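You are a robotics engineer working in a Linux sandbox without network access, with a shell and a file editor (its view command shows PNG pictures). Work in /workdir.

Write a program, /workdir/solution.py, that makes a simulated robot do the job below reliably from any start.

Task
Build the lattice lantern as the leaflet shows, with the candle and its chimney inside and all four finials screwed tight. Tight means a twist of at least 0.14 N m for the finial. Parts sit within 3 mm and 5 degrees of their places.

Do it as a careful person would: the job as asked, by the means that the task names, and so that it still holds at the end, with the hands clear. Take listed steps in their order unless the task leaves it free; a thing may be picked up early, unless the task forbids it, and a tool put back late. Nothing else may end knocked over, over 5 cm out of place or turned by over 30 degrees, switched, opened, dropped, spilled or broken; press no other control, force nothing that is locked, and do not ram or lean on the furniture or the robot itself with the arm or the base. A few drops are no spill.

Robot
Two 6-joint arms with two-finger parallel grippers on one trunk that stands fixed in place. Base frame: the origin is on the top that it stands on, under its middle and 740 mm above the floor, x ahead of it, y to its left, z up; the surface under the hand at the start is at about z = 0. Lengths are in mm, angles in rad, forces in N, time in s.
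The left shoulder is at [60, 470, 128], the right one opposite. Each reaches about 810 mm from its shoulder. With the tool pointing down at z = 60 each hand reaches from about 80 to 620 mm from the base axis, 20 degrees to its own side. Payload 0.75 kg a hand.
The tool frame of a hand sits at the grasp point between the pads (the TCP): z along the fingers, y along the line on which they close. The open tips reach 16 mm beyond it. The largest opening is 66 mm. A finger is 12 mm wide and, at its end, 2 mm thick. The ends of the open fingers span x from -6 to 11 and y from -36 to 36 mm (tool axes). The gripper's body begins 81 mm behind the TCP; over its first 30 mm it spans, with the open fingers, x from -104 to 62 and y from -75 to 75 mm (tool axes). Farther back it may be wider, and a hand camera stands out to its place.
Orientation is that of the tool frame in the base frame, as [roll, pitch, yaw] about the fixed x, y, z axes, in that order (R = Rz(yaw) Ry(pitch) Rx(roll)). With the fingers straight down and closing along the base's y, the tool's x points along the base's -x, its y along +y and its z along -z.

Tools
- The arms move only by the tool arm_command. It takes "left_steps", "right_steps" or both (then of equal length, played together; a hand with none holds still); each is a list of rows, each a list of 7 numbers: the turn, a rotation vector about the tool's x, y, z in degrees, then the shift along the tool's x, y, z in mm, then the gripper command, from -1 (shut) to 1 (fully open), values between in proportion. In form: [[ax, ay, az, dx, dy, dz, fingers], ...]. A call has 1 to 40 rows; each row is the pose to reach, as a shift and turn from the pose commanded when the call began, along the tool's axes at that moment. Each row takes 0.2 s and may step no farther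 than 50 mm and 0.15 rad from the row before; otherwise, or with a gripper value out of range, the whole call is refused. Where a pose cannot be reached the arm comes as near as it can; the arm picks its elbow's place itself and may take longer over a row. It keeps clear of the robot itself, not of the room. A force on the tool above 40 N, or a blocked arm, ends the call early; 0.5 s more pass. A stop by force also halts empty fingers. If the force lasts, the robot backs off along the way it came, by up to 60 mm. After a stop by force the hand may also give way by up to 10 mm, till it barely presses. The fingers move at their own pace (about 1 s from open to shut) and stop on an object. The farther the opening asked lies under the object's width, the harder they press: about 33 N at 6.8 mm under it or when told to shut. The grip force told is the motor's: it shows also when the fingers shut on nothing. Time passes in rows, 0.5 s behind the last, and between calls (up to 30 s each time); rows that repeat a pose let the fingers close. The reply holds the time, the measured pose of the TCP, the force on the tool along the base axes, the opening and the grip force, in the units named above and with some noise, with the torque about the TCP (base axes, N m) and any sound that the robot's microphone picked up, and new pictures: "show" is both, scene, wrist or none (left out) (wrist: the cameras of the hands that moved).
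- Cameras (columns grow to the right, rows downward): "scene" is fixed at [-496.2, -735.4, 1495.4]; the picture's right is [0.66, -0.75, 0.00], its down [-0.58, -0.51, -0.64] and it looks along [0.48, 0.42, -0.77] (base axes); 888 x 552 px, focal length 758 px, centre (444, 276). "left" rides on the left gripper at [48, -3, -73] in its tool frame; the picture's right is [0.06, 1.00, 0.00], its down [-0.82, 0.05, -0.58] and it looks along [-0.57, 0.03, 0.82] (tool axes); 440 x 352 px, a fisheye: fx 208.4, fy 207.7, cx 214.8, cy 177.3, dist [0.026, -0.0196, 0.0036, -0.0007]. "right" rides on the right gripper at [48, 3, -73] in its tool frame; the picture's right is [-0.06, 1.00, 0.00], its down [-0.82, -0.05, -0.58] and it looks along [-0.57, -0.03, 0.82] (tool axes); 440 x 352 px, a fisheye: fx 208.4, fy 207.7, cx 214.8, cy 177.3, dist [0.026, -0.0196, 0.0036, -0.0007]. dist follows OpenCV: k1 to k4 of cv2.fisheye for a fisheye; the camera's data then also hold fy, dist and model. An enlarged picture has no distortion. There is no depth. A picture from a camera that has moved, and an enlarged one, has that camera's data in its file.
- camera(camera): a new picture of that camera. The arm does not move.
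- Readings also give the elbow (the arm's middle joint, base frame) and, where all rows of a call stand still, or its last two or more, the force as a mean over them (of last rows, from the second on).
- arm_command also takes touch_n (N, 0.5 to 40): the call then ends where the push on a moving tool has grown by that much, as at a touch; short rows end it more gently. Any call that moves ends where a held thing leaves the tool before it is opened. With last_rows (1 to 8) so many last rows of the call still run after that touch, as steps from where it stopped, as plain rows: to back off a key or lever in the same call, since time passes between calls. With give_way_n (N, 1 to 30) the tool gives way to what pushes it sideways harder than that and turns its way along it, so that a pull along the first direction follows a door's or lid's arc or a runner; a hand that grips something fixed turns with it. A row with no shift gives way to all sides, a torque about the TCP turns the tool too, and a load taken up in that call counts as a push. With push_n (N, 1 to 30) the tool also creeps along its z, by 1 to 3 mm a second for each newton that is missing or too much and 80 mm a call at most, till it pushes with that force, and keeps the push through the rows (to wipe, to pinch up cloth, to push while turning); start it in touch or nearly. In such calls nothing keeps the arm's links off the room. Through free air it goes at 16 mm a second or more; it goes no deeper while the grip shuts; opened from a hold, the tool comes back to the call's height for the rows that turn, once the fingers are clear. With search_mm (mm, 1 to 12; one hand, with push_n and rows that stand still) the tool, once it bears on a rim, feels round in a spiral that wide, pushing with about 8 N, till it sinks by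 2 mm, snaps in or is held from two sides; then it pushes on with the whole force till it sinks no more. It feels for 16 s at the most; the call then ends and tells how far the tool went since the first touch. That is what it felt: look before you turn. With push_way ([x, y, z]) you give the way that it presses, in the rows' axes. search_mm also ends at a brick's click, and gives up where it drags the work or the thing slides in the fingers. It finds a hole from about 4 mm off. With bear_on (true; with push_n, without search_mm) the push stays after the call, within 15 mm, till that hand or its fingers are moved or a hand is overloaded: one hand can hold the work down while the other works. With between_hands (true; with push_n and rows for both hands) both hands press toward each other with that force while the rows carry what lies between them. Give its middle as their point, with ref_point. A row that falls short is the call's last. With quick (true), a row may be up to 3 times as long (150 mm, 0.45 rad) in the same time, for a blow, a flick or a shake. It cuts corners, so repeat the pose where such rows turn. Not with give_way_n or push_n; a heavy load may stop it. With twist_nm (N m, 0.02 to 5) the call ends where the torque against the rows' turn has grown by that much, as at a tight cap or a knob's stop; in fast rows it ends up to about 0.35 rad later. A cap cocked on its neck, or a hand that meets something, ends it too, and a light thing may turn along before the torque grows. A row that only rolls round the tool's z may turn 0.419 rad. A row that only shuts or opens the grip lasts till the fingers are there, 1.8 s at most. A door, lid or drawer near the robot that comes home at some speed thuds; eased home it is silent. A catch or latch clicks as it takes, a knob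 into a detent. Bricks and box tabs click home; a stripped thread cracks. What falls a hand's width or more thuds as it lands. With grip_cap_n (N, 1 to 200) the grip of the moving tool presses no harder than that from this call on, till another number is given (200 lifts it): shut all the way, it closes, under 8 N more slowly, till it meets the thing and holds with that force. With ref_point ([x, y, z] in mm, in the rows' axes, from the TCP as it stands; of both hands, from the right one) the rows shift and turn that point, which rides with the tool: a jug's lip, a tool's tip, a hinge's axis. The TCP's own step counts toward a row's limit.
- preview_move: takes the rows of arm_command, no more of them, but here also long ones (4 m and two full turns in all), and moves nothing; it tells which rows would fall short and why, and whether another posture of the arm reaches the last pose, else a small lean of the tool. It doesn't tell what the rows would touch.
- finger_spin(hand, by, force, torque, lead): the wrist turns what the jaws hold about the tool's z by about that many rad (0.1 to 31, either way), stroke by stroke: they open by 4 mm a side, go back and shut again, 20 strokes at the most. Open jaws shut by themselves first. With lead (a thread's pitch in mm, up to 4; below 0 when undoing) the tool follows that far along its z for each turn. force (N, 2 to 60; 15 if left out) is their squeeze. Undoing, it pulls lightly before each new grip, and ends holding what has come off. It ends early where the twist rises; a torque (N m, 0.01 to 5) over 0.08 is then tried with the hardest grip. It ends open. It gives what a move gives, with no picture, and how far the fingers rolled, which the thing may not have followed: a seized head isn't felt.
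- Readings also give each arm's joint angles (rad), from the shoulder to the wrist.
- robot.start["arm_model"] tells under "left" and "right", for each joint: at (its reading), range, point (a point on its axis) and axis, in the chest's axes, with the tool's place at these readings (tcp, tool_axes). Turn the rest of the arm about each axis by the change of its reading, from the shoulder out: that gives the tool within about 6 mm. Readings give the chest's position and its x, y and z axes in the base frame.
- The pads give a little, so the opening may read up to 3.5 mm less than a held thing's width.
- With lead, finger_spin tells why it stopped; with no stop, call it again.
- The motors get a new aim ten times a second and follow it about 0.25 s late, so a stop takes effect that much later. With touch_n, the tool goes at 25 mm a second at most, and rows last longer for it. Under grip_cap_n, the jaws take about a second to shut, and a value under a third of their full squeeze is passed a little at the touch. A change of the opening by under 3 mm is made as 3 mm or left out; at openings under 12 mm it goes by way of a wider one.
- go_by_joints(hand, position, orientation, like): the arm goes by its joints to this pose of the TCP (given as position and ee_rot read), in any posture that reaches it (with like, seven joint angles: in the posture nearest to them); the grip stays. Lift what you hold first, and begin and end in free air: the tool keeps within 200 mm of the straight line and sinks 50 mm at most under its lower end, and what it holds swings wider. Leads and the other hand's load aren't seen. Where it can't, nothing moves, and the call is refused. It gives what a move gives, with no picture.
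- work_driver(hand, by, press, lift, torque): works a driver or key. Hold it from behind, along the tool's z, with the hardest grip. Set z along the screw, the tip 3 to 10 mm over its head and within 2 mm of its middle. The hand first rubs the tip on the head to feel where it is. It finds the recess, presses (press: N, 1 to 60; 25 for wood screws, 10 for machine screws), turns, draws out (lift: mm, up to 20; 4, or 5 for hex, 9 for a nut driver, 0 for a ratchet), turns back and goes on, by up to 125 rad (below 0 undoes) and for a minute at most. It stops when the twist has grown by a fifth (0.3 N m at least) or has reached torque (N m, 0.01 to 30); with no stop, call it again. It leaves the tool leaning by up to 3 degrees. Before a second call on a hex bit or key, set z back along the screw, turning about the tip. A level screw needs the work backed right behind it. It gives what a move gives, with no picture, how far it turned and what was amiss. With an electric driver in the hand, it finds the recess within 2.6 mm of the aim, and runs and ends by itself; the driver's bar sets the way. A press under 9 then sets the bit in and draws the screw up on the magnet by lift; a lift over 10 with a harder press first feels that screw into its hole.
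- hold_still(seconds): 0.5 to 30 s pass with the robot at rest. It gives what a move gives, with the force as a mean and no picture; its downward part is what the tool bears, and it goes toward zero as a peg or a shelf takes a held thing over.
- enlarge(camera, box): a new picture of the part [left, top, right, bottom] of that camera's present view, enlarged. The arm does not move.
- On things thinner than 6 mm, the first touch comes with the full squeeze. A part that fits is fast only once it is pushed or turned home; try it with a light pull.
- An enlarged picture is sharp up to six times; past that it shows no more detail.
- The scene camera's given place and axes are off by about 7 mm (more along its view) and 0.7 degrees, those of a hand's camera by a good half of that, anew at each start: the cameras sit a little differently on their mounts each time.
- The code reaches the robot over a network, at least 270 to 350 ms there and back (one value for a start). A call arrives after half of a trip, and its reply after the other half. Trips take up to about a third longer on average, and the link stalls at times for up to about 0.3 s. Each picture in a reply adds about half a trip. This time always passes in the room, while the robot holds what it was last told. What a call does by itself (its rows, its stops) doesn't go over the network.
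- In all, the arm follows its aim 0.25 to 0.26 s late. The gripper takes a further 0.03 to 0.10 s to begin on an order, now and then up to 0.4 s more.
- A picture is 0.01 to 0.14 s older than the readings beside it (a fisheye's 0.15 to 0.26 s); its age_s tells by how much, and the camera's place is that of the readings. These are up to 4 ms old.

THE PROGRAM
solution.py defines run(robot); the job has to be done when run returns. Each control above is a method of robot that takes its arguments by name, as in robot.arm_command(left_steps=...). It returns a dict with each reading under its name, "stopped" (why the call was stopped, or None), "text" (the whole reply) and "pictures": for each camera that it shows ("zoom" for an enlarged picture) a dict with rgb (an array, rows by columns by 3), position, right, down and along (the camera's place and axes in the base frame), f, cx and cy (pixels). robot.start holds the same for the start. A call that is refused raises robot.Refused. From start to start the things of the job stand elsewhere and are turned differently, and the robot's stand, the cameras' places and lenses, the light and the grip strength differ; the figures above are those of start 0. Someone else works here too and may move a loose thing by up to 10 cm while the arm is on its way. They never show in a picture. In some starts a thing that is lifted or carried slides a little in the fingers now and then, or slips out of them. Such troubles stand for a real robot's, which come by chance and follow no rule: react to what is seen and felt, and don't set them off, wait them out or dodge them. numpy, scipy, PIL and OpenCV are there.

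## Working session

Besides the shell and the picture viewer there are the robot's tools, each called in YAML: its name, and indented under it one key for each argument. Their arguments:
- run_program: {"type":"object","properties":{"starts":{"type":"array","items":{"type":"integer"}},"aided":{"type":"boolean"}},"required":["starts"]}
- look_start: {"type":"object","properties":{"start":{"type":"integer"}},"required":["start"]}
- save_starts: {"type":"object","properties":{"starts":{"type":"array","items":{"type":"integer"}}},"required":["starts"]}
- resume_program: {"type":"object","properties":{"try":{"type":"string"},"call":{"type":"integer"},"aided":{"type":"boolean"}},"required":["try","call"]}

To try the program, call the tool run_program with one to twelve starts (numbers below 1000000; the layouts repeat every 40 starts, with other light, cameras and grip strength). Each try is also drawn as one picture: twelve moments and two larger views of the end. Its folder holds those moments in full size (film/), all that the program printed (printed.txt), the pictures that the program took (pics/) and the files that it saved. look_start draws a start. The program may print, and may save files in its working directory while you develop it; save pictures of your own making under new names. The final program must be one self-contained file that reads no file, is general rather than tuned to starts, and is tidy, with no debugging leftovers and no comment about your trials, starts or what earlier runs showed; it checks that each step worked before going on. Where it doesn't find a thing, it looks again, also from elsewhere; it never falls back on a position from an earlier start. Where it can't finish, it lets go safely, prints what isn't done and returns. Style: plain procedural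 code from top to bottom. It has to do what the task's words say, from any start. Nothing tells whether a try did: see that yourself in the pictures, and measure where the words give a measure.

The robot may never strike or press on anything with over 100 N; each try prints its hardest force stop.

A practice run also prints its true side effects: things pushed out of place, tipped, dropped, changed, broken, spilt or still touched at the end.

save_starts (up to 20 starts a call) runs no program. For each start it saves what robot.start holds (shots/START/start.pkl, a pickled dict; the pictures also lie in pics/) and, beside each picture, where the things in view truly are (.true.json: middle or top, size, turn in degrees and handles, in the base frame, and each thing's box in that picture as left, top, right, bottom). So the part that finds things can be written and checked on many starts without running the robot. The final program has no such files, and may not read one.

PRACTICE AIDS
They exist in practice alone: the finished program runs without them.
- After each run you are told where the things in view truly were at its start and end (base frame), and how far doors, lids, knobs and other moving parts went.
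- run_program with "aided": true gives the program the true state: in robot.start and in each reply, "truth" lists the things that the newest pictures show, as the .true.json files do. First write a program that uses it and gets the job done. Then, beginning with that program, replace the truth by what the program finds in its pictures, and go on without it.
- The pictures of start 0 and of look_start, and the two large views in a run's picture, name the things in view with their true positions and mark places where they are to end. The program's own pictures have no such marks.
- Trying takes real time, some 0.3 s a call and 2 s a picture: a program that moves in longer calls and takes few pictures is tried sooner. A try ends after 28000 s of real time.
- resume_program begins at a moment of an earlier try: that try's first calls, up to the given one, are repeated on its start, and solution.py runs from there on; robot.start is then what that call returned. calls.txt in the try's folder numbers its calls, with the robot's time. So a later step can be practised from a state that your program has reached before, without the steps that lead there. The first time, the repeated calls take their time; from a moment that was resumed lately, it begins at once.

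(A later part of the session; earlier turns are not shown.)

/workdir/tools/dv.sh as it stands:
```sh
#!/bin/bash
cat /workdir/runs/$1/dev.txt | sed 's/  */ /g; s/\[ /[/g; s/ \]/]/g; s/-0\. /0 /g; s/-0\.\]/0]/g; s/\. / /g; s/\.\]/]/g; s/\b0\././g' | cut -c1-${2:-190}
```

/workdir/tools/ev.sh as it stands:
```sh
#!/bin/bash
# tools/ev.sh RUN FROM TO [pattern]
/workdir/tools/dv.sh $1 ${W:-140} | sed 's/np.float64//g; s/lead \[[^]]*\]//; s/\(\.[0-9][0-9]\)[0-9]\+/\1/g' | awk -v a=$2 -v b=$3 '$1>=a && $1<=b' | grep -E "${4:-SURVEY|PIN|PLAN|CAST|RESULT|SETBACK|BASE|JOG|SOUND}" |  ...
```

run_program:
  starts: [82,104,160,161,162,163,164,165,166,167,168,169]

```text
start 82: the program ran to its end; ended at 3107 s after 1388 calls; force stops 0; side effects: none; picture: runs/033_start82/film.png
truly, at the start (base frame, mm): grooved post middle [380.0, 325.0, 75.0], turned -90.0 degrees; lattice panel middle [240.0, 295.0, 71.0], turned 0.0 degrees; grooved post middle [380.0, 270.0, 75.0], turned -90.0 degrees; lattice panel middle [240.0, 250.0, 71.0], turned 0.0 degrees; grooved post middle [380.0, 215.0, 75.0], turned -90.0 degrees; lattice panel middle [240.0, 205.0, 71.0], turned 0.0 degrees; grooved post middle [380.0, 160.0, 75.0], turned -90.0 degrees; lattice panel middle [240.0, 160.0, 71.0], turned 0.0 degrees; candle cup middle [201.0, -238.0, 21.0], turned 58.0 degrees; pillar candle middle [347.0, -424.0, 16.0], turned -3.0 degrees; chimney middle [301.0, -295.0, 65.0], turned -114.0 degrees; top frame middle [336.0, -166.0, 18.0], turned 93.0 degrees; copper hood middle [435.0, -375.0, 36.0], turned -103.0 degrees; finial middle [188.0, -80.0, 21.0], turned -174.0 degrees; finial middle [205.0, 55.0, 21.0], turned -142.0 degrees; finial middle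 [138.0, 14.0, 9.0], turned -146.0 degrees
truly, at the end (base frame, mm): grooved post middle [337.0, -58.0, 90.0], turned -92.0 degrees; lattice panel middle [339.0, -5.0, 93.0], turned 88.0 degrees; grooved post middle [233.0, -54.0, 90.0], turned -92.0 degrees; lattice panel middle [285.0, -56.0, 93.0], turned 178.0 degrees; grooved post middle [340.0, 46.0, 90.0], turned -92.0 degrees; lattice panel middle [235.0, -2.0, 93.0], turned 88.0 degrees; grooved post middle [236.0, 50.0, 90.0], turned 88.0 degrees; lattice panel middle [288.0, 48.0, 93.0], turned 178.0 degrees; candle cup middle [286.0, -4.0, 43.0], turned -120.0 degrees; pillar candle middle [286.0, -4.0, 68.0], turned 61.0 degrees; chimney middle [286.0, -3.0, 91.0], turned 70.0 degrees; top frame middle [286.0, -4.0, 159.0], turned 88.0 degrees; copper hood middle [286.0, -5.0, 184.0], turned 88.0 degrees; finial middle [233.0, -54.0, 180.0], turned 82.0 degrees; finial middle [340.0, 46.0, 180.0], turned -55.0 degrees; finial middle [337.0, -58.0, 180.0], turned -174.0 degrees
The lantern is built and its finials are tight.

start 104: the program ran to its end; ended at 3150 s after 1404 calls; force stops 0; side effects: none; picture: runs/033_start104/film.png
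truly, at the start (base frame, mm): grooved post middle [380.0, 325.0, 75.0], turned -90.0 degrees; lattice panel middle [240.0, 295.0, 71.0], turned 0.0 degrees; grooved post middle [380.0, 270.0, 75.0], turned -90.0 degrees; lattice panel middle [240.0, 250.0, 71.0], turned 0.0 degrees; grooved post middle [380.0, 215.0, 75.0], turned -90.0 degrees; lattice panel middle [240.0, 205.0, 71.0], turned 0.0 degrees; grooved post middle [380.0, 160.0, 75.0], turned -90.0 degrees; lattice panel middle [240.0, 160.0, 71.0], turned 0.0 degrees; candle cup middle [240.0, -143.0, 21.0], turned 110.0 degrees; pillar candle middle [209.0, -69.0, 42.0], turned -28.0 degrees; chimney middle [208.0, -333.0, 65.0], turned 27.0 degrees; top frame middle [360.0, -170.0, 18.0], turned -90.0 degrees; copper hood middle [332.0, -334.0, 38.0], turned 57.0 degrees; finial middle [318.0, 203.0, 21.0], turned -53.0 degrees; finial middle [178.0, 17.0, 21.0], turned 98.0 degrees; finial middle [127.0, 63.0, 9.0], turned 179.0 degrees
truly, at the end (base frame, mm): grooved post middle [337.0, -53.0, 90.0], turned -94.0 degrees; lattice panel middle [285.0, -50.0, 93.0], turned 176.0 degrees; grooved post middle [234.0, -46.0, 90.0], turned -94.0 degrees; lattice panel middle [237.0, 6.0, 93.0], turned 86.0 degrees; grooved post middle [344.0, 50.0, 90.0], turned -94.0 degrees; lattice panel middle [292.0, 53.0, 93.0], turned 176.0 degrees; grooved post middle [241.0, 57.0, 90.0], turned -4.0 degrees; lattice panel middle [341.0, -1.0, 93.0], turned 86.0 degrees; candle cup middle [289.0, 1.0, 43.0], turned -36.0 degrees; pillar candle middle [289.0, 1.0, 68.0], turned -80.0 degrees; chimney middle [289.0, 1.0, 91.0], turned -155.0 degrees; top frame middle [289.0, 2.0, 159.0], turned -94.0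 degrees; copper hood middle [289.0, 2.0, 184.0], turned -94.0 degrees; finial middle [344.0, 50.0, 180.0], turned -126.0 degrees; finial middle [233.0, -46.0, 180.0], turned 80.0 degrees; finial middle [241.0, 57.0, 180.0], turned 121.0 degrees
Trying again: the cup is not where it was.
Trying again: no free way for the left arm.
Trying again: no free way for the left arm.
Trying again: no free way for the left arm.
Trying again: no free way for the left arm.
Trying again: no free way for the left arm.
Trying again: no free way for the right arm.
Trying again: no free way for the left arm.
The lantern is built and its finials are tight.

start 160: the program ran to its end; ended at 3098 s after 1335 calls; force stops 0; side effects: none; picture: runs/033_start160/film.png
truly, at the start (base frame, mm): grooved post middle [430.0, 325.0, 75.0], turned -90.0 degrees; lattice panel middle [290.0, 295.0, 71.0], turned 0.0 degrees; grooved post middle [430.0, 270.0, 75.0], turned -90.0 degrees; lattice panel middle [290.0, 250.0, 71.0], turned 0.0 degrees; grooved post middle [430.0, 215.0, 75.0], turned -90.0 degrees; lattice panel middle [290.0, 205.0, 71.0], turned 0.0 degrees; grooved post middle [430.0, 160.0, 75.0], turned -90.0 degrees; lattice panel middle [290.0, 160.0, 71.0], turned 0.0 degrees; candle cup middle [270.0, -140.0, 21.0], turned -90.0 degrees; pillar candle middle [150.0, -125.0, 16.0], turned 91.0 degrees; chimney middle [234.0, -261.0, 65.0], turned 144.0 degrees; top frame middle [410.0, -170.0, 18.0], turned -90.0 degrees; copper hood middle [310.0, -376.0, 36.0], turned -123.0 degrees; finial middle [370.0, 170.0, 21.0], turned -135.0 degrees; finial middle [179.0, 178.0, 9.0], turned -130.0 degrees; finial middle [342.0, -263.0, 21.0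], turned -29.0 degrees
truly, at the end (base frame, mm): grooved post middle [326.0, -47.0, 90.0], turned -93.0 degrees; lattice panel middle [328.0, 4.0, 93.0], turned 88.0 degrees; grooved post middle [222.0, -43.0, 90.0], turned -92.0 degrees; lattice panel middle [224.0, 9.0, 93.0], turned 87.0 degrees; grooved post middle [331.0, 57.0, 90.0], turned -94.0 degrees; lattice panel middle [279.0, 60.0, 93.0], turned 178.0 degrees; grooved post middle [227.0, 61.0, 90.0], turned -91.0 degrees; lattice panel middle [274.0, -45.0, 93.0], turned -2.0 degrees; candle cup middle [276.0, 8.0, 43.0], turned 174.0 degrees; pillar candle middle [275.0, 7.0, 68.0], turned -13.0 degrees; chimney middle [276.0, 7.0, 91.0], turned -51.0 degrees; top frame middle [276.0, 7.0, 159.0], turned -92.0 degrees; copper hood middle [276.0, 6.0, 184.0], turned 87.0 degrees; finial middle [227.0, 61.0, 180.0], turned 53.0 degrees; finial middle [331.0, 57.0, 180.0], turned -36.0 degrees; finial middle [326.0, -47.0, 180.0], turned 145.0 degrees
The lantern is built and its finials are tight.

start 161: the program ran to its end; ended at 3253 s after 1468 calls; force stops 0; side effects: none; picture: runs/033_start161/film.png
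truly, at the start (base frame, mm): grooved post middle [380.0, 325.0, 75.0], turned -90.0 degrees; lattice panel middle [240.0, 295.0, 71.0], turned 0.0 degrees; grooved post middle [380.0, 270.0, 75.0], turned -90.0 degrees; lattice panel middle [240.0, 250.0, 71.0], turned 0.0 degrees; grooved post middle [380.0, 215.0, 75.0], turned -90.0 degrees; lattice panel middle [240.0, 205.0, 71.0], turned 0.0 degrees; grooved post middle [380.0, 160.0, 75.0], turned -90.0 degrees; lattice panel middle [240.0, 160.0, 71.0], turned 0.0 degrees; candle cup middle [140.0, -270.0, 17.0], turned 108.0 degrees; pillar candle middle [101.0, 5.0, 16.0], turned -90.0 degrees; chimney middle [199.0, -455.0, 26.0], turned 177.0 degrees; top frame middle [401.0, -168.0, 18.0], turned -19.0 degrees; copper hood middle [159.0, -149.0, 38.0], turned -71.0 degrees; finial middle [148.0, 133.0, 13.0], turned 169.0 degrees; finial middle [473.0, 170.0, 9.0], turned 60.0 degrees; finial middle [161.0, 79.0, 21.0], turned 133.0 degrees
truly, at the end (base frame, mm): grooved post middle [329.0, -52.0, 90.0], turned -96.0 degrees; lattice panel middle [277.0, -48.0, 93.0], turned 176.0 degrees; grooved post middle [225.0, -44.0, 90.0], turned -94.0 degrees; lattice panel middle [333.0, 0.0, 93.0], turned 86.0 degrees; grooved post middle [337.0, 52.0, 90.0], turned -94.0 degrees; lattice panel middle [229.0, 8.0, 93.0], turned 85.0 degrees; grooved post middle [233.0, 60.0, 90.0], turned 86.0 degrees; lattice panel middle [285.0, 56.0, 93.0], turned 176.0 degrees; candle cup middle [281.0, 3.0, 43.0], turned 15.0 degrees; pillar candle middle [281.0, 3.0, 68.0], turned 131.0 degrees; top frame middle [282.0, 4.0, 159.0], turned -94.0 degrees; copper hood middle [282.0, 4.0, 184.0], turned -5.0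 degrees; finial middle [233.0, 59.0, 180.0], turned -71.0 degrees; finial middle [337.0, 51.0, 180.0], turned 109.0 degrees; finial middle [225.0, -44.0, 180.0], turned 11.0 degrees; finial middle [329.0, -52.0, 180.0], turned 82.0 degrees
The lantern is built and its finials are tight.

start 162: the program ran to its end; ended at 3137 s after 1469 calls; force stops 0; side effects: none; picture: runs/033_start162/film.png
truly, at the start (base frame, mm): grooved post middle [380.0, 325.0, 75.0], turned -90.0 degrees; lattice panel middle [240.0, 295.0, 71.0], turned 0.0 degrees; grooved post middle [380.0, 270.0, 75.0], turned -90.0 degrees; lattice panel middle [240.0, 250.0, 71.0], turned 0.0 degrees; grooved post middle [380.0, 215.0, 75.0], turned -90.0 degrees; lattice panel middle [240.0, 205.0, 71.0], turned 0.0 degrees; grooved post middle [380.0, 160.0, 75.0], turned -90.0 degrees; lattice panel middle [240.0, 160.0, 71.0], turned 0.0 degrees; candle cup middle [201.0, -238.0, 21.0], turned 59.0 degrees; pillar candle middle [347.0, -424.0, 16.0], turned -3.0 degrees; chimney middle [301.0, -295.0, 65.0], turned -114.0 degrees; top frame middle [336.0, -166.0, 18.0], turned 93.0 degrees; copper hood middle [435.0, -375.0, 36.0], turned -103.0 degrees; finial middle [188.0, -80.0, 21.0], turned -174.0 degrees; finial middle [205.0, 55.0, 21.0], turned -142.0 degrees; finial middle [138.0, 14.0, 9.0], turned -146.0 degrees
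truly, at the end (base frame, mm): grooved post middle [327.0, -48.0, 90.0], turned -95.0 degrees; lattice panel middle [330.0, 4.0, 93.0], turned 87.0 degrees; grooved post middle [223.0, -43.0, 90.0], turned -92.0 degrees; lattice panel middle [274.0, -45.0, 93.0], turned 177.0 degrees; grooved post middle [331.0, 56.0, 90.0], turned -92.0 degrees; lattice panel middle [225.0, 9.0, 93.0], turned 87.0 degrees; grooved post middle [228.0, 61.0, 90.0], turned -3.0 degrees; lattice panel middle [280.0, 59.0, 93.0], turned 177.0 degrees; candle cup middle [278.0, 6.0, 43.0], turned -125.0 degrees; pillar candle middle [277.0, 6.0, 68.0], turned 62.0 degrees; chimney middle [278.0, 6.0, 91.0], turned 72.0 degrees; top frame middle [277.0, 7.0, 159.0], turned 87.0 degrees; copper hood middle [278.0, 7.0, 184.0], turned 87.0 degrees; finial middle [223.0, -43.0, 180.0], turned 106.0 degrees; finial middle [327.0, -48.0, 180.0], turned 90.0 degrees; finial middle [228.0, 61.0, 180.0], turned 62.0 degrees
Trying again: the hood is not where it was.
The lantern is built and its finials are tight.

start 163: the program ran to its end; ended at 3085 s after 1393 calls; force stops 0; side effects: none; picture: runs/033_start163/film.png
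truly, at the start (base frame, mm): grooved post middle [380.0, 325.0, 75.0], turned -90.0 degrees; lattice panel middle [240.0, 295.0, 71.0], turned 0.0 degrees; grooved post middle [380.0, 270.0, 75.0], turned -90.0 degrees; lattice panel middle [240.0, 250.0, 71.0], turned 0.0 degrees; grooved post middle [380.0, 215.0, 75.0], turned -90.0 degrees; lattice panel middle [240.0, 205.0, 71.0], turned 0.0 degrees; grooved post middle [380.0, 160.0, 75.0], turned -90.0 degrees; lattice panel middle [240.0, 160.0, 71.0], turned 0.0 degrees; candle cup middle [170.0, -141.0, 21.0], turned 124.0 degrees; pillar candle middle [246.0, -158.0, 42.0], turned -104.0 degrees; chimney middle [241.0, -341.0, 65.0], turned 109.0 degrees; top frame middle [396.0, -176.0, 18.0], turned -172.0 degrees; copper hood middle [393.0, -340.0, 38.0], turned 112.0 degrees; finial middle [136.0, -8.0, 9.0], turned -170.0 degrees; finial middle [123.0, -271.0, 9.0], turned 176.0 degrees; finial middle [122.0, -319.0, 9.0], turned 15.0 degrees
truly, at the end (base frame, mm): grooved post middle [331.0, -36.0, 90.0], turned -88.0 degrees; lattice panel middle [330.0, 17.0, 93.0], turned 91.0 degrees; grooved post middle [226.0, -37.0, 90.0], turned -89.0 degrees; lattice panel middle [225.0, 15.0, 93.0], turned 90.0 degrees; grooved post middle [329.0, 68.0, 90.0], turned -90.0 degrees; lattice panel middle [277.0, 68.0, 93.0], turned -179.0 degrees; grooved post middle [225.0, 67.0, 90.0], turned 2.0 degrees; lattice panel middle [278.0, -36.0, 93.0], turned 1.0 degrees; candle cup middle [278.0, 15.0, 43.0], turned -91.0 degrees; pillar candle middle [277.0, 15.0, 68.0], turned -67.0 degrees; top frame middle [278.0, 15.0, 159.0], turned -179.0 degrees; copper hood middle [278.0, 15.0, 184.0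], turned 1.0 degrees; finial middle [227.0, -37.0, 180.0], turned -6.0 degrees; finial middle [225.0, 67.0, 180.0], turned 172.0 degrees; finial middle [331.0, -36.0, 180.0], turned -66.0 degrees; finial middle [329.0, 68.0, 180.0], turned -56.0 degrees
The lantern is built and its finials are tight.

start 164: the program ran to its end; ended at 3323 s after 1512 calls; force stops 0; side effects: none; picture: runs/033_start164/film.png
truly, at the start (base frame, mm): grooved post middle [430.0, 275.0, 75.0], turned -90.0 degrees; lattice panel middle [290.0, 245.0, 71.0], turned 0.0 degrees; grooved post middle [430.0, 220.0, 75.0], turned -90.0 degrees; lattice panel middle [290.0, 200.0, 71.0], turned 0.0 degrees; grooved post middle [430.0, 165.0, 75.0], turned -90.0 degrees; lattice panel middle [290.0, 155.0, 71.0], turned 0.0 degrees; grooved post middle [430.0, 110.0, 75.0], turned -90.0 degrees; lattice panel middle [290.0, 110.0, 71.0], turned 0.0 degrees; candle cup middle [310.0, -383.0, 21.0], turned -122.0 degrees; pillar candle middle [166.0, -220.0, 16.0], turned 90.0 degrees; chimney middle [214.0, -294.0, 65.0], turned 85.0 degrees; top frame middle [395.0, -228.0, 18.0], turned -108.0 degrees; copper hood middle [422.0, -429.0, 36.0], turned -123.0 degrees; finial middle [217.0, 291.0, 21.0], turned 74.0 degrees; finial middle [378.0, 94.0, 21.0], turned 123.0 degrees; finial middle [214.0, 65.0, 21.0], turned -110.0 degrees
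truly, at the end (base frame, mm): grooved post middle [208.0, -39.0, 90.0], turned -99.0 degrees; lattice panel middle [216.0, 12.0, 93.0], turned 80.0 degrees; grooved post middle [328.0, 45.0, 90.0], turned -100.0 degrees; lattice panel middle [320.0, -6.0, 93.0], turned 80.0 degrees; grooved post middle [226.0, 63.0, 90.0], turned -10.0 degrees; lattice panel middle [260.0, -48.0, 93.0], turned 170.0 degrees; grooved post middle [311.0, -57.0, 90.0], turned -100.0 degrees; lattice panel middle [277.0, 54.0, 93.0], turned -10.0 degrees; candle cup middle [269.0, 3.0, 43.0], turned -76.0 degrees; pillar candle middle [268.0, 4.0, 68.0], turned -37.0 degrees; top frame middle [267.0, 2.0, 159.0], turned 170.0 degrees; copper hood middle [268.0, 3.0, 184.0], turned 80.0 degrees; finial middle [226.0, 63.0, 180.0], turned -19.0 degrees; finial middle [311.0, -57.0, 180.0], turned 54.0 degrees; finial middle [329.0, 45.0, 180.0], turned -45.0 degrees; finial middle [208.0, -39.0, 180.0], turned 69.0 degrees
The lantern is built and its finials are tight.

start 165: the program ran to its end; ended at 3267 s after 1455 calls; force stops 0; side effects: none; picture: runs/033_start165/film.png
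truly, at the start (base frame, mm): grooved post middle [430.0, 275.0, 75.0], turned -90.0 degrees; lattice panel middle [290.0, 245.0, 71.0], turned 0.0 degrees; grooved post middle [430.0, 220.0, 75.0], turned -90.0 degrees; lattice panel middle [290.0, 200.0, 71.0], turned 0.0 degrees; grooved post middle [430.0, 165.0, 75.0], turned -90.0 degrees; lattice panel middle [290.0, 155.0, 71.0], turned 0.0 degrees; grooved post middle [430.0, 110.0, 75.0], turned -90.0 degrees; lattice panel middle [290.0, 110.0, 71.0], turned 0.0 degrees; candle cup middle [230.0, -166.0, 21.0], turned -113.0 degrees; pillar candle middle [238.0, -73.0, 42.0], turned -56.0 degrees; chimney middle [268.0, -283.0, 65.0], turned -91.0 degrees; top frame middle [448.0, -267.0, 18.0], turned 64.0 degrees; copper hood middle [395.0, -428.0, 35.0], turned -174.0 degrees; finial middle [237.0, 324.0, 21.0], turned 134.0 degrees; finial middle [190.0, -278.0, 12.0], turned -180.0 degrees; finial middle [186.0, -25.0, 9.0], turned 174.0 degrees
truly, at the end (base frame, mm): grooved post middle [218.0, -50.0, 90.0], turned -95.0 degrees; lattice panel middle [327.0, -7.0, 93.0], turned 85.0 degrees; grooved post middle [331.0, 45.0, 90.0], turned -94.0 degrees; lattice panel middle [270.0, -54.0, 93.0], turned -5.0 degrees; grooved post middle [228.0, 54.0, 90.0], turned -95.0 degrees; lattice panel middle [223.0, 2.0, 93.0], turned 85.0 degrees; grooved post middle [322.0, -59.0, 90.0], turned -96.0 degrees; lattice panel middle [279.0, 49.0, 93.0], turned 175.0 degrees; candle cup middle [275.0, -2.0, 43.0], turned -87.0 degrees; pillar candle middle [274.0, -2.0, 68.0], turned -83.0 degrees; chimney middle [275.0, -2.0, 91.0], turned 85.0 degrees; top frame middle [276.0, -3.0, 159.0], turned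 -5.0 degrees; copper hood middle [276.0, -2.0, 184.0], turned -5.0 degrees; finial middle [228.0, 54.0, 180.0], turned -74.0 degrees; finial middle [322.0, -59.0, 180.0], turned -17.0 degrees; finial middle [331.0, 45.0, 180.0], turned 34.0 degrees
Trying again: stopped in row 7 (left hand): the held thing left the tool; the commanded pose is now the measured one.
Trying again: the candle is not where it was.
Trying again: stopped in row 6 (left hand): the held thing left the tool; the commanded pose is now the measured one.
Trying again: the finial is not where it was.
The lantern is built and its finials are tight.

start 166: the program ran to its end; ended at 3070 s after 1413 calls; force stops 0; side effects: none; picture: runs/033_start166/film.png
truly, at the start (base frame, mm): grooved post middle [380.0, 325.0, 75.0], turned -90.0 degrees; lattice panel middle [240.0, 295.0, 71.0], turned 0.0 degrees; grooved post middle [380.0, 270.0, 75.0], turned -90.0 degrees; lattice panel middle [240.0, 250.0, 71.0], turned 0.0 degrees; grooved post middle [380.0, 215.0, 75.0], turned -90.0 degrees; lattice panel middle [240.0, 205.0, 71.0], turned 0.0 degrees; grooved post middle [380.0, 160.0, 75.0], turned -90.0 degrees; lattice panel middle [240.0, 160.0, 71.0], turned 0.0 degrees; candle cup middle [216.0, -200.0, 21.0], turned 80.0 degrees; pillar candle middle [308.0, -309.0, 42.0], turned -25.0 degrees; chimney middle [180.0, -343.0, 65.0], turned 25.0 degrees; top frame middle [358.0, -187.0, 18.0], turned 169.0 degrees; copper hood middle [421.0, -352.0, 38.0], turned 105.0 degrees; finial middle [198.0, 61.0, 21.0], turned 126.0 degrees; finial middle [127.0, -195.0, 9.0], turned 145.0 degrees; finial middle [132.0, 85.0, 15.0], turned -173.0 degrees
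truly, at the end (base frame, mm): grooved post middle [321.0, -51.0, 90.0], turned -94.0 degrees; lattice panel middle [325.0, 1.0, 93.0], turned 86.0 degrees; grooved post middle [217.0, -44.0, 90.0], turned -94.0 degrees; lattice panel middle [221.0, 7.0, 93.0], turned 86.0 degrees; grooved post middle [328.0, 52.0, 90.0], turned -93.0 degrees; lattice panel middle [276.0, 55.0, 93.0], turned 176.0 degrees; grooved post middle [225.0, 60.0, 90.0], turned 85.0 degrees; lattice panel middle [269.0, -48.0, 93.0], turned -4.0 degrees; candle cup middle [273.0, 4.0, 43.0], turned 100.0 degrees; pillar candle middle [273.0, 4.0, 68.0], turned 19.0 degrees; top frame middle [272.0, 4.0, 159.0], turned 86.0 degrees; copper hood middle [272.0, 5.0, 184.0], turned -4.0 degrees; finial middle [217.0, -44.0, 180.0], turned 125.0 degrees; finial middle [225.0, 60.0, 180.0], turned 93.0 degrees; finial middle [328.0, 52.0, 180.0], turned -79.0 degrees; finial middle [321.0, -51.0, 180.0], turned 18.0 degrees
The lantern is built and its finials are tight.

start 167: the program ran to its end; ended at 2693 s after 1236 calls; force stops 0; side effects: none; picture: runs/033_start167/film.png
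truly, at the start (base frame, mm): grooved post middle [380.0, 275.0, 75.0], turned -90.0 degrees; lattice panel middle [240.0, 245.0, 71.0], turned 0.0 degrees; grooved post middle [380.0, 220.0, 75.0], turned -90.0 degrees; lattice panel middle [240.0, 200.0, 71.0], turned 0.0 degrees; grooved post middle [380.0, 165.0, 75.0], turned -90.0 degrees; lattice panel middle [240.0, 155.0, 71.0], turned 0.0 degrees; grooved post middle [380.0, 110.0, 75.0], turned -90.0 degrees; lattice panel middle [240.0, 110.0, 71.0], turned 0.0 degrees; candle cup middle [220.0, -190.0, 21.0], turned -90.0 degrees; pillar candle middle [208.0, -256.0, 42.0], turned 96.0 degrees; chimney middle [171.0, -344.0, 65.0], turned 171.0 degrees; top frame middle [360.0, -220.0, 18.0], turned -90.0 degrees; copper hood middle [342.0, -379.0, 38.0], turned -132.0 degrees; finial middle [236.0, 314.0, 21.0], turned 98.0 degrees; finial middle [148.0, 163.0, 13.0], turned 161.0 degrees; finial middle [125.0, -190.0, 9.0], turned 67.0 degrees
truly, at the end (base frame, mm): grooved post middle [327.0, -54.0, 90.0], turned -94.0 degrees; lattice panel middle [331.0, -2.0, 93.0], turned 86.0 degrees; grooved post middle [223.0, -47.0, 90.0], turned -94.0 degrees; lattice panel middle [275.0, -51.0, 93.0], turned -4.0 degrees; grooved post middle [335.0, 50.0, 90.0], turned -94.0 degrees; lattice panel middle [226.0, 5.0, 93.0], turned 86.0 degrees; grooved post middle [231.0, 57.0, 90.0], turned -94.0 degrees; lattice panel middle [283.0, 54.0, 93.0], turned 176.0 degrees; candle cup middle [278.0, 1.0, 43.0], turned 113.0 degrees; pillar candle middle [278.0, 1.0, 68.0], turned -112.0 degrees; top frame middle [279.0, 2.0, 159.0], turned -94.0 degrees; copper hood middle [280.0, 2.0, 184.0], turned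 86.0 degrees; finial middle [335.0, 49.0, 180.0], turned 19.0 degrees; finial middle [231.0, 57.0, 180.0], turned -60.0 degrees; finial middle [327.0, -54.0, 180.0], turned -87.0 degrees; finial middle [223.0, -47.0, 180.0], turned 128.0 degrees
The lantern is built and its finials are tight.

start 168: the program ran to its end; ended at 3092 s after 1378 calls; force stops 0; side effects: none; picture: runs/033_start168/film.png
truly, at the start (base frame, mm): grooved post middle [430.0, 325.0, 75.0], turned -90.0 degrees; lattice panel middle [290.0, 295.0, 71.0], turned 0.0 degrees; grooved post middle [430.0, 270.0, 75.0], turned -90.0 degrees; lattice panel middle [290.0, 250.0, 71.0], turned 0.0 degrees; grooved post middle [430.0, 215.0, 75.0], turned -90.0 degrees; lattice panel middle [290.0, 205.0, 71.0], turned 0.0 degrees; grooved post middle [430.0, 160.0, 75.0], turned -90.0 degrees; lattice panel middle [290.0, 160.0, 71.0], turned 0.0 degrees; candle cup middle [199.0, -143.0, 19.0], turned -128.0 degrees; pillar candle middle [487.0, -279.0, 42.0], turned 55.0 degrees; chimney middle [231.0, -238.0, 65.0], turned -147.0 degrees; top frame middle [410.0, -170.0, 18.0], turned -90.0 degrees; copper hood middle [407.0, -382.0, 35.0], turned -110.0 degrees; finial middle [213.0, 270.0, 21.0], turned 128.0 degrees; finial middle [191.0, 130.0, 12.0], turned -163.0 degrees; finial middle [280.0, -98.0, 21.0], turned 163.0 degrees
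truly, at the end (base frame, mm): grooved post middle [324.0, -39.0, 90.0], turned -97.0 degrees; lattice panel middle [273.0, -32.0, 93.0], turned 172.0 degrees; grooved post middle [236.0, 79.0, 90.0], turned 82.0 degrees; lattice panel middle [331.0, 12.0, 93.0], turned 82.0 degrees; grooved post middle [339.0, 64.0, 90.0], turned 82.0 degrees; lattice panel middle [228.0, 27.0, 93.0], turned 82.0 degrees; grooved post middle [221.0, -24.0, 90.0], turned 172.0 degrees; lattice panel middle [287.0, 71.0, 93.0], turned 172.0 degrees; candle cup middle [280.0, 20.0, 43.0], turned -52.0 degrees; pillar candle middle [280.0, 19.0, 68.0], turned 111.0 degrees; chimney middle [281.0, 21.0, 91.0], turned 10.0 degrees; top frame middle [280.0, 20.0, 159.0], turned -98.0 degrees; copper hood middle [281.0, 20.0, 184.0], turned 82.0 degrees; finial middle [339.0, 64.0, 180.0], turned 34.0 degrees; finial middle [324.0, -39.0, 180.0], turned -121.0 degrees; finial middle [221.0, -25.0, 180.0], turned -3.0 degrees
Trying again: stopped in row 9 (left hand): the held thing left the tool; the commanded pose is now the measured one.
Trying again: the finial is not where it was.
The lantern is built and its finials are tight.

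start 169: the program ran to its end; ended at 3106 s after 1379 calls; force stops 0; side effects: none; picture: runs/033_start169/film.png
truly, at the start (base frame, mm): grooved post middle [380.0, 325.0, 75.0], turned -90.0 degrees; lattice panel middle [240.0, 295.0, 71.0], turned 0.0 degrees; grooved post middle [380.0, 270.0, 75.0], turned -90.0 degrees; lattice panel middle [240.0, 250.0, 71.0], turned 0.0 degrees; grooved post middle [380.0, 215.0, 75.0], turned -90.0 degrees; lattice panel middle [240.0, 205.0, 71.0], turned 0.0 degrees; grooved post middle [380.0, 160.0, 75.0], turned -90.0 degrees; lattice panel middle [240.0, 160.0, 71.0], turned 0.0 degrees; candle cup middle [165.0, -201.0, 21.0], turned -152.0 degrees; pillar candle middle [254.0, -236.0, 42.0], turned -14.0 degrees; chimney middle [242.0, -315.0, 65.0], turned -70.0 degrees; top frame middle [405.0, -175.0, 18.0], turned -84.0 degrees; copper hood middle [359.0, -351.0, 38.0], turned 40.0 degrees; finial middle [230.0, 335.0, 21.0], turned 104.0 degrees; finial middle [129.0, -296.0, 9.0], turned 70.0 degrees; finial middle [140.0, 260.0, 12.0], turned -168.0 degrees
truly, at the end (base frame, mm): grooved post middle [326.0, -55.0, 90.0], turned -98.0 degrees; lattice panel middle [333.0, -3.0, 93.0], turned 83.0 degrees; grooved post middle [222.0, -41.0, 90.0], turned -97.0 degrees; lattice panel middle [274.0, -48.0, 93.0], turned 173.0 degrees; grooved post middle [339.0, 48.0, 90.0], turned -97.0 degrees; lattice panel middle [229.0, 11.0, 93.0], turned 83.0 degrees; grooved post middle [236.0, 62.0, 90.0], turned -8.0 degrees; lattice panel middle [288.0, 55.0, 93.0], turned 172.0 degrees; candle cup middle [281.0, 3.0, 43.0], turned -139.0 degrees; pillar candle middle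 [281.0, 3.0, 68.0], turned 146.0 degrees; chimney middle [281.0, 2.0, 91.0], turned 112.0 degrees; top frame middle [281.0, 4.0, 159.0], turned 172.0 degrees; copper hood middle [281.0, 4.0, 184.0], turned -98.0 degrees; finial middle [339.0, 48.0, 180.0], turned 41.0 degrees; finial middle [222.0, -41.0, 180.0], turned -74.0 degrees; finial middle [236.0, 62.0, 180.0], turned 61.0 degrees
Trying again: stopped in row 6 (right hand): the held thing left the tool; the commanded pose is now the measured one.
Trying again: the finial is not where it was.
Trying again: stopped in row 5 (right hand): the held thing left the tool; the commanded pose is now the measured one.
Trying again: stopped in row 6 (right hand): the held thing left the tool; the commanded pose is now the measured one.
Trying again: stopped in row 6 (right hand): the held thing left the tool; the commanded pose is now the measured one.
The lantern is built and its finials are tight.
```

```bash
cd /workdir && ls runs/033_start104 && python3 tools/stats.py 033 | tail -40; tools/ev.sh 033_start104 100 420 | head -70
```

```text
calls.txt
dev.txt
film
film.png
fits.pkl
jpg0.pkl
jpg1.pkl
jpg2.pkl
jpg3.pkl
jpg4.pkl
moves.pkl
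pics
pins.pkl
printed.txt
reads.pkl
solution.py
states.pkl
surveys.pkl
views.pkl
33_start104 jogs 1 tw     [8, 8, 9, 8] maxF 32@1361 pane.68 pane.65 pane.62 pane.71 pane.70 pane.68 pane.63 pane.63 pane.63 pane.66 pane.68 pane.68
33_start160 jogs 1 tw     [9, 9, 8, 8] maxF 30@1200 pane.64 pane.64 pane.62 pane.63 pane.62 pane.62 pane.64 pane.61 pane.58 pane.58 pane.58 pane.66 pane.65 pane.63 base.55 base.54
33_start161 jogs 1 tw     [8, 9, 8, 8] maxF 29@623 pane.69 pane.66 pane.64 pane.70 pane.68 pane.68 pane.64 pane.62 pane.60 pane.67 pane.66 pane.64 base.59
33_start162 jogs 0 tw     [9, 9, 9, 8] maxF 30@876 pane.67 pane.65 pane.65 pane.65 pane.62 pane.66 pane.65 pane.69 pane.68 pane.68 pane.69 pane.69 pane.69 pane.68 pane.68 pane.67 pane.65 pane.66 base.57 base.57 base.57 base.57 base.56 base.55 base.57 base.51 base.50 base.50 base.49 base.51 base.51 base.50 base.49
33_start163 jogs 2 tw     [9, 9, 9, 8] maxF 30@1262 pane.64 pane.64 pane.63 pane.63 pane.64 pane.70 pane.67 pane.66 pane.68 pane.66 pane.63 pane.68 pane.67 pane.63
33_start164 jogs 2 tw     [8, 8, 9, 9] maxF 31@595 pane.64 pane.63 pane.62 pane.69 pane.69 pane.69 pane.67 pane.67 pane.69 pane.66 pane.67 pane.67 pane.68 pane.66 pane.58 pane.59 pane.60 pane.68 pane.67 pane.66
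33_start165 jogs 3 tw     [9, 8, 8, 8] maxF 33@659 pane.64 pane.65 pane.64 pane.68 pane.69 pane.69 pane.68 pane.68 pane.67 pane.69 pane.68 pane.70 base.56 base.55 base.55 base.55 base.55 base.55 base.57 base.56 base.51 base.49 base.53 base.52 base.52 base.51
33_start166 jogs 2 tw     [9, 9, 9, 8] maxF 30@1279 pane.70 pane.68 pane.68 pane.68 pane.68 pane.67 pane.64 pane.64 pane.60 pane.72 pane.72 pane.71 pane.70 pane.68
33_start167 jogs 0 tw     [8, 9, 8, 8] maxF 31@1219 pane.66 pane.67 pane.65 pane.63 pane.63 pane.64 pane.63 pane.63 pane.62 pane.61 pane.62 pane.61
33_start168 jogs 1 tw     [8, 8, 8, 8] maxF 30@1240 pane.63 pane.60 pane.60 pane.70 pane.66 pane.67 pane.69 pane.68 pane.59 pane.58 pane.59 pane.64 pane.65 pane.64 pane.65 pane.63
33_start169 jogs 1 tw     [8, 8, 9, 8] maxF 30@1356 pane.67 pane.67 pane.67 pane.68 pane.68 pane.68 pane.64 pane.64 pane.65 pane.68 pane.68 pane.68
033_start82 jogs 3 tw     [9, 8, 9, 8] maxF 31@933 pane.66 pane.67 pane.66 pane.70 pane.69 pane.68 pane.66 pane.66 pane.67 pane.68 pane.69 pane.64
cup [(-1, 1), (2, 12)]
candle [(-1, 1), (2, 11), (3, 1)]
chimney [(2, 12)]
post [(-1, 1), (2, 44), (3, 3), (4, 1)]
panel [(0, 7), (3, 40), (5, 6), (7, 1), (11, 1)]
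frame [(-1, 1), (0, 3), (2, 12)]
finial [(-1, 2), (1, 48)]
hood [(-1, 1), (2, 12)]
cup max xy 0.8 z -0.1..0.2 lean 0.4 sup 0.63
candle max xy 0.9 z -1.2..-0.3 lean 0.4 sup 0.61
chimney max xy 2.0 z -0.1..0.4 lean 1.0 sup 0.45
post max xy 1.7 z -0.4..0.8 lean 0.5 sup 0.51
panel max xy 3.6 z -0.4..0.4 lean 1.6 sup 0.51
frame max xy 1.0 z -0.1..0.3 lean 0.3 sup 0.64
finial max xy 0.8 z -0.4..0.8 lean 0.7 sup 0.52
hood max xy 0.7 z 0.1..0.5 lean 0.2 sup 0.64
103 PIN frame [356 -172 19] by [0 0 0] lean 0 sc .26 s .70
103 PIN hood [327 -336 40] by [-2 0 3] lean 0 sc .26 s .66
108 PIN hood [328 -336 39] by [0 0 -1] lean 0 sc .32 s .71
108 PIN post [378 268 74] by [1 2 -1] lean 0 sc .27 s .61
108 PIN post [378 213 74] by [1 0 0] lean 0 sc .24 s .59
108 PIN post [379 323 74] by [1 1 -1] lean 0 sc .24 s .66
108 PIN post [378 158 74] by [1 1 0] lean 0 sc .23 s .62
108 PIN post [201 149 75] by [-3 -12 0] lean 0 sc .16 s .28
108 PIN cup [236 -144 22] by [2 1 1] lean 0 sc .31 s .65
114 PIN cup [236 -144 21] by [0 0 -1] lean 0 sc .38 s .73
114 PIN candle [206 -70 41] by [2 4 -1] lean 0 sc .56 s .67
119 PIN candle [206 -70 41] by [0 0 0] lean 0 sc .87 s .67
119 PIN panel [239 294 71] by [0 -1 0] lean 0 sc .23 s .49
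119 PIN panel [238 159 71] by [-1 2 0] lean 0 sc .23 s .54
119 PIN panel [238 204 71] by [-1 2 0] lean 0 sc .22 s .48
119 PIN panel [238 249 71] by [0 -1 0] lean 0 sc .22 s .48
119 PIN panel [148 27 60] by [6 -14 1] lean 2 sc .19 s .25
119 PIN chimney [203 -334 65] by [-1 1 0] lean 0 sc .25 s .46
124 PIN chimney [204 -334 64] by [1 0 -1] lean 0 sc .30 s .48
124 PIN finial [317 201 21] by [-1 0 -1] lean 100 sc .49 s .53
130 PIN finial [316 201 21] by [0 0 0] lean 101 sc .51 s .57
130 PIN finial [165 -215 22] by [1 12 -5] lean 102 sc .47 s .53
136 PIN finial [164 -215 21] by [0 0 -1] lean 103 sc .53 s .64
136 PIN finial [125 63 9] by [-1 -6 -3] lean 102 sc .45 s .47
142 PIN finial [125 62 10] by [0 0 1] lean 100 sc .42 s .60
142 PIN finial [175 17 21] by [-1 1 -1] lean 100 sc .38 s .44
147 PIN finial [175 16 21] by [0 -1 0] lean 101 sc .40 s .59
147 PLAN candle right tilt 20 w 32 drop 0 merit -1 [206 -70 11] lean 0 [121 -100 0]
165 PIN candle [121 -101 30] by [0 0 0] lean 1 sc .67 s .76
165 PLAN finial right tilt 100 w 21 drop 0 merit -10 [163 8 24] lean 101 [317 -467 13]
186 PIN finial [304 -472 10] by [-1 1 -2] lean 102 sc .51 s .55
199 BASE [299 -7] -3.2 .76
213 BASE [286 4] -.2 .68
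213 PLAN cup right tilt -10 w 60 drop 0 merit -12 [236 -144 12] lean 0 seat
218 SETBACK the cup is not where it was
223 PIN cup [244 -159 21] by [5 -15 0] lean 0 sc .33 s .07
234 SURVEY [114 -289 374 -29]
234 PIN cup [224 -212 21] by [0 -2 0] lean 0 sc .35 s .65
239 PIN cup [224 -212 21] by [0 0 -1] lean 0 sc .37 s .67
239 PLAN cup right tilt 10 w 60 drop 0 merit -12 [224 -212 12] lean 0 seat
273 RESULT cup True [.4 .4 .2 .1 .4 .3] .63
273 PLAN candle right tilt -10 w 32 drop 0 merit -6 [120 -102 0] lean 1 seat
312 RESULT candle True [.4 0 -1.1 0 .1 0] .63
312 PLAN chimney right tilt 20 w 52 drop 0 merit -2 [204 -334 11] lean 0 seat
352 RESULT chimney True [0 .3 .1 -.5 .1 0] .52
352 PLAN post left tilt 45 w 22 drop 10 merit -13 [379 323 11] lean 0 seat
399 RESULT post False [.8 0 5.7 0 -.6 .5] .64
399 JOG
416 RESULT post True [.6 .3 -.1 0 0 -.9] .54
416 PLAN post left tilt 35 w 22 drop 0 merit -9 [378 268 11] lean 0 seat
```

View /workdir/runs/033_start169/film.png

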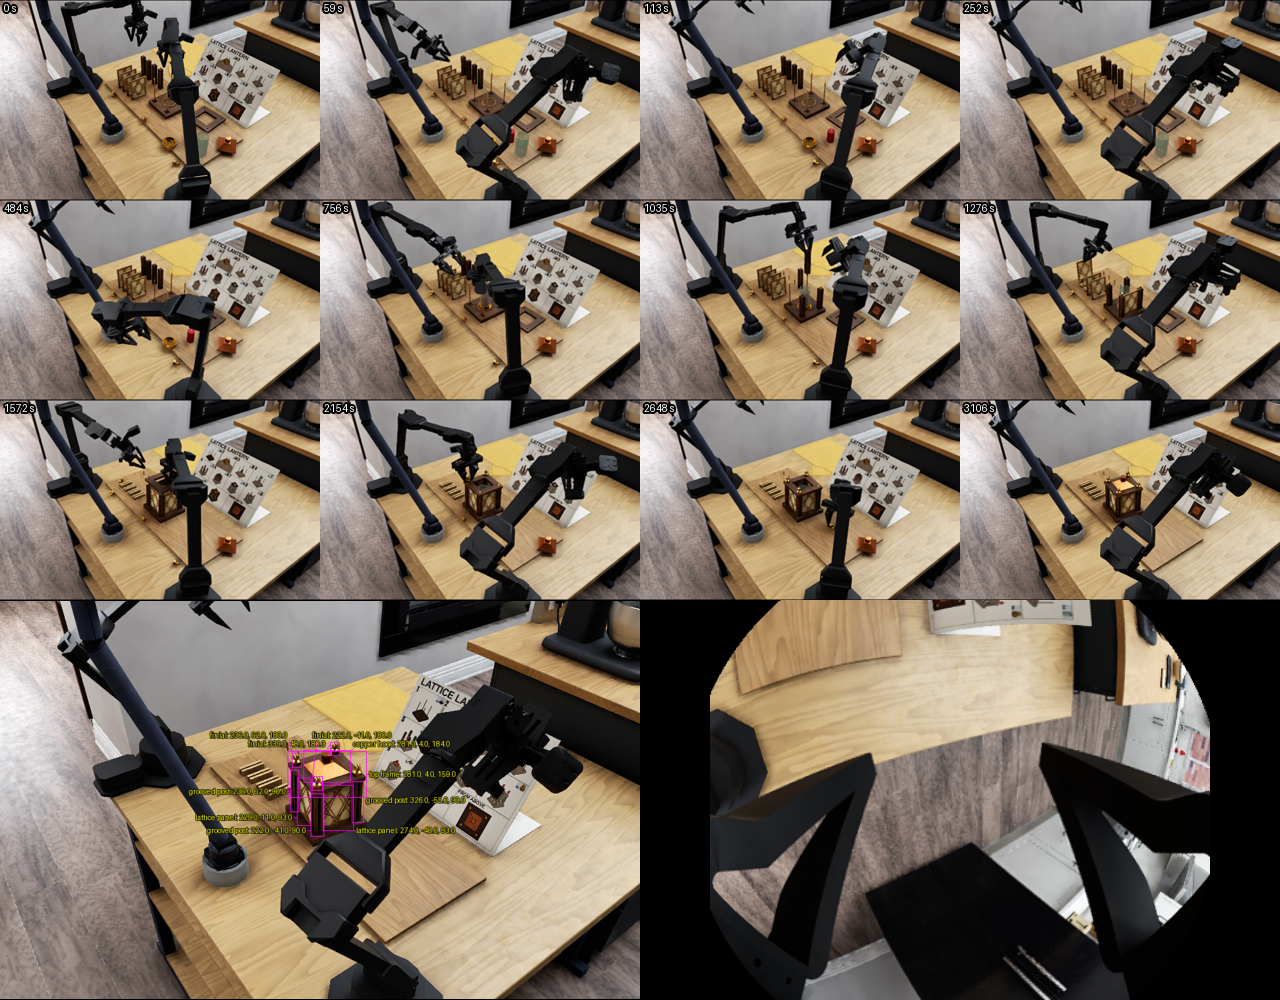

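```bash
cd /workdir && tools/ev.sh 033_start104 780 1404 | head -70; echo; tools/ev.sh 033_start169 780 1404 | head -60
```

```text
784 RESULT frame True [-.4 .6 .3 .1 -.1 .3] .65
784 PLAN finial left tilt 70 w 21 drop 0 merit -12 [323 214 24] lean 101 [303 357 16]
801 PIN finial [305 357 28] by [6 4 -2] lean 0 sc .54 s .45
801 PLAN finial left tilt 0 w 21 drop 0 merit -22 [305 357 13] lean 0 seat
911 RESULT finial True [.1 .1 .1 0 -.1 -.4] .58
911 PLAN finial left tilt -70 w 21 drop 0 merit -11 [124 77 12] lean 100 [127 135 4]
913 SETBACK no free way for the left arm
918 PIN finial [124 68 12] by [-1 6 2] lean 139 sc .54 s .40
929 SURVEY [20 -62 280 198]
929 PIN finial [125 63 9] by [-1 -9 -6] lean 101 sc .50 s .44
935 PIN finial [125 62 9] by [0 0 0] lean 101 sc .47 s .58
935 PLAN finial left tilt -70 w 21 drop 0 merit -17 [124 77 12] lean 101 [320 360 16]
935 SETBACK no free way for the left arm
940 PIN finial [124 62 9] by [0 0 0] lean 100 sc .52 s .63
940 PLAN finial left tilt -70 w 21 drop 0 merit -23 [124 77 12] lean 100 [424 187 16]
940 SETBACK no free way for the left arm
945 PIN finial [124 62 9] by [0 0 0] lean 100 sc .52 s .63
945 PLAN finial left tilt -70 w 21 drop 0 merit -29 [124 77 12] lean 100 [110 173 4]
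945 SETBACK no free way for the left arm
950 PIN finial [125 62 10] by [0 0 0] lean 100 sc .52 s .62
950 PLAN finial left tilt -70 w 21 drop 0 merit -35 [124 77 13] lean 100 [118 215 4]
950 SETBACK no free way for the left arm
955 PIN finial [124 62 9] by [-1 0 -1] lean 101 sc .52 s .62
955 PLAN finial right tilt 70 w 21 drop 0 merit -31 [123 77 12] lean 101 [120 -26 4]
956 SETBACK no free way for the right arm
960 PIN finial [124 68 12] by [0 6 3] lean 139 sc .52 s .42
971 SURVEY [20 -62 280 198]
971 PIN finial [125 63 9] by [-1 -9 -6] lean 101 sc .52 s .44
977 PIN finial [125 62 9] by [-1 0 0] lean 101 sc .49 s .58
977 PLAN finial left tilt -70 w 21 drop 0 merit -41 [124 77 12] lean 101 [425 186 16]
977 SETBACK no free way for the left arm
982 PIN finial [124 62 9] by [0 0 0] lean 100 sc .53 s .62
982 PLAN finial left tilt -70 w 21 drop 0 merit -46 [124 77 12] lean 100 [324 357 16]
1001 PIN finial [326 358 26] by [7 4 -4] lean 0 sc .53 s .62
1001 PLAN finial left tilt 0 w 21 drop 0 merit -16 [326 358 11] lean 0 seat
1108 RESULT finial True [.3 .1 .1 -.1 -.1 .1] .57
1108 PLAN finial right tilt 70 w 21 drop 0 merit -8 [317 -465 13] lean 102 [390 -268 16]
1127 PIN finial [389 -266 28] by [5 4 -1] lean 0 sc .51 s .49
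1127 PLAN finial right tilt 0 w 21 drop 0 merit -16 [390 -266 13] lean 0 seat
1241 RESULT finial True [.3 0 0 .1 -.3 -.2] .55
1241 PLAN finial right tilt -70 w 21 drop 0 merit -11 [162 -229 24] lean 103 [322 -184 16]
1262 PIN finial [323 -185 27] by [6 1 0] lean 0 sc .48 s .56
1262 PLAN finial right tilt 0 w 21 drop 0 merit -22 [323 -185 12] lean 0 seat
1364 RESULT finial True [.1 .1 .3 .1 .6 .5] .56
1364 PLAN hood right tilt 20 w 23 drop 0 merit -1 [328 -335 14] lean 0 seat
1402 RESULT hood True [.1 -.6 .5 .1 0 .2] .69

811 RESULT finial True [.1 -.3 .1 -.2 .2 .6] .60
811 PLAN finial left tilt -100 w 21 drop 0 merit -11 [146 266 21] lean 132 [114 178 13]
816 SETBACK the finial is not where it was
821 PIN finial [133 274 10] by [-1 11 -1] lean 101 sc .54 s .52
821 PLAN finial left tilt 130 w 30 drop 0 merit -20 [142 285 13] lean 101 [111 158 13]
841 PIN finial [111 143 9] by [1 0 -3] lean 100 sc .54 s .56
841 PLAN finial left tilt -60 w 21 drop 0 merit -5 [113 158 12] lean 100 [245 360 16]
859 PIN finial [248 360 26] by [7 0 -3] lean 0 sc .54 s .63
859 PLAN finial left tilt 0 w 21 drop 0 merit -15 [248 360 11] lean 0 seat
959 RESULT finial True [.5 -.2 .1 .1 -.2 .4] .56
959 PLAN finial right tilt 130 w 21 drop 0 merit -11 [118 -285 12] lean 102 [377 -216 25]
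972 SETBACK stopped in row 5 (right hand): the held thing left the tool; the commanded pose is now the measured one
978 PIN finial [125 -295 10] by [-2 2 -34] lean 101 sc .54 s .65
978 PLAN finial right tilt -130 w 21 drop 0 merit -14 [115 -284 13] lean 101 [346 -190 25]
997 PIN finial [343 -203 22] by [1 1 -2] lean 101 sc .54 s .50
997 PLAN finial right tilt 60 w 21 drop 0 merit -7 [347 -189 25] lean 101 [429 -456 4]
1018 PIN finial [432 -456 15] by [7 2 -2] lean 1 sc .54 s .58
1018 PLAN finial right tilt 0 w 21 drop 0 merit -15 [432 -456 0] lean 1 seat
1142 RESULT finial True [.4 -.3 0 -.2 -.1 -.2] .58
1142 PLAN finial right tilt 130 w 30 drop 0 merit -25 [158 -18 24] lean 100 [309 -170 25]
1167 PIN finial [306 -184 21] by [1 0 -3] lean 101 sc .50 s .52
1167 PLAN finial right tilt 60 w 21 drop 0 merit -7 [310 -170 24] lean 101 [453 -429 4]
1176 SETBACK stopped in row 6 (right hand): the held thing left the tool; the commanded pose is now the measured one
1182 PIN finial [305 -182 22] by [-1 4 -31] lean 101 sc .50 s .56
1182 PLAN finial right tilt -70 w 21 drop 0 merit -9 [309 -168 25] lean 101 [368 -237 16]
1200 PIN finial [369 -235 27] by [5 6 -3] lean 0 sc .50 s .63
1200 PLAN finial right tilt 0 w 21 drop 0 merit -21 [369 -234 12] lean 0 seat
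1211 SETBACK stopped in row 6 (right hand): the held thing left the tool; the commanded pose is now the measured one
1217 PIN finial [382 -176 22] by [-2 -15 -119] lean 101 sc .50 s .13
1228 SURVEY [252 -306 512 -46]
1228 PIN finial [383 -194 28] by [1 -2 1] lean 0 sc .61 s .55
1233 PIN finial [383 -194 26] by [0 0 -1] lean 1 sc .64 s .58
1233 PLAN finial right tilt 0 w 21 drop 0 merit -21 [383 -194 11] lean 1 seat
1338 RESULT finial True [.4 0 0 .2 -.1 -.1] .52
1338 PLAN hood right tilt 20 w 23 drop 0 merit -1 [358 -350 13] lean 0 seat
1376 RESULT hood True [-.1 .6 .2 0 .1 -.3] .71
```

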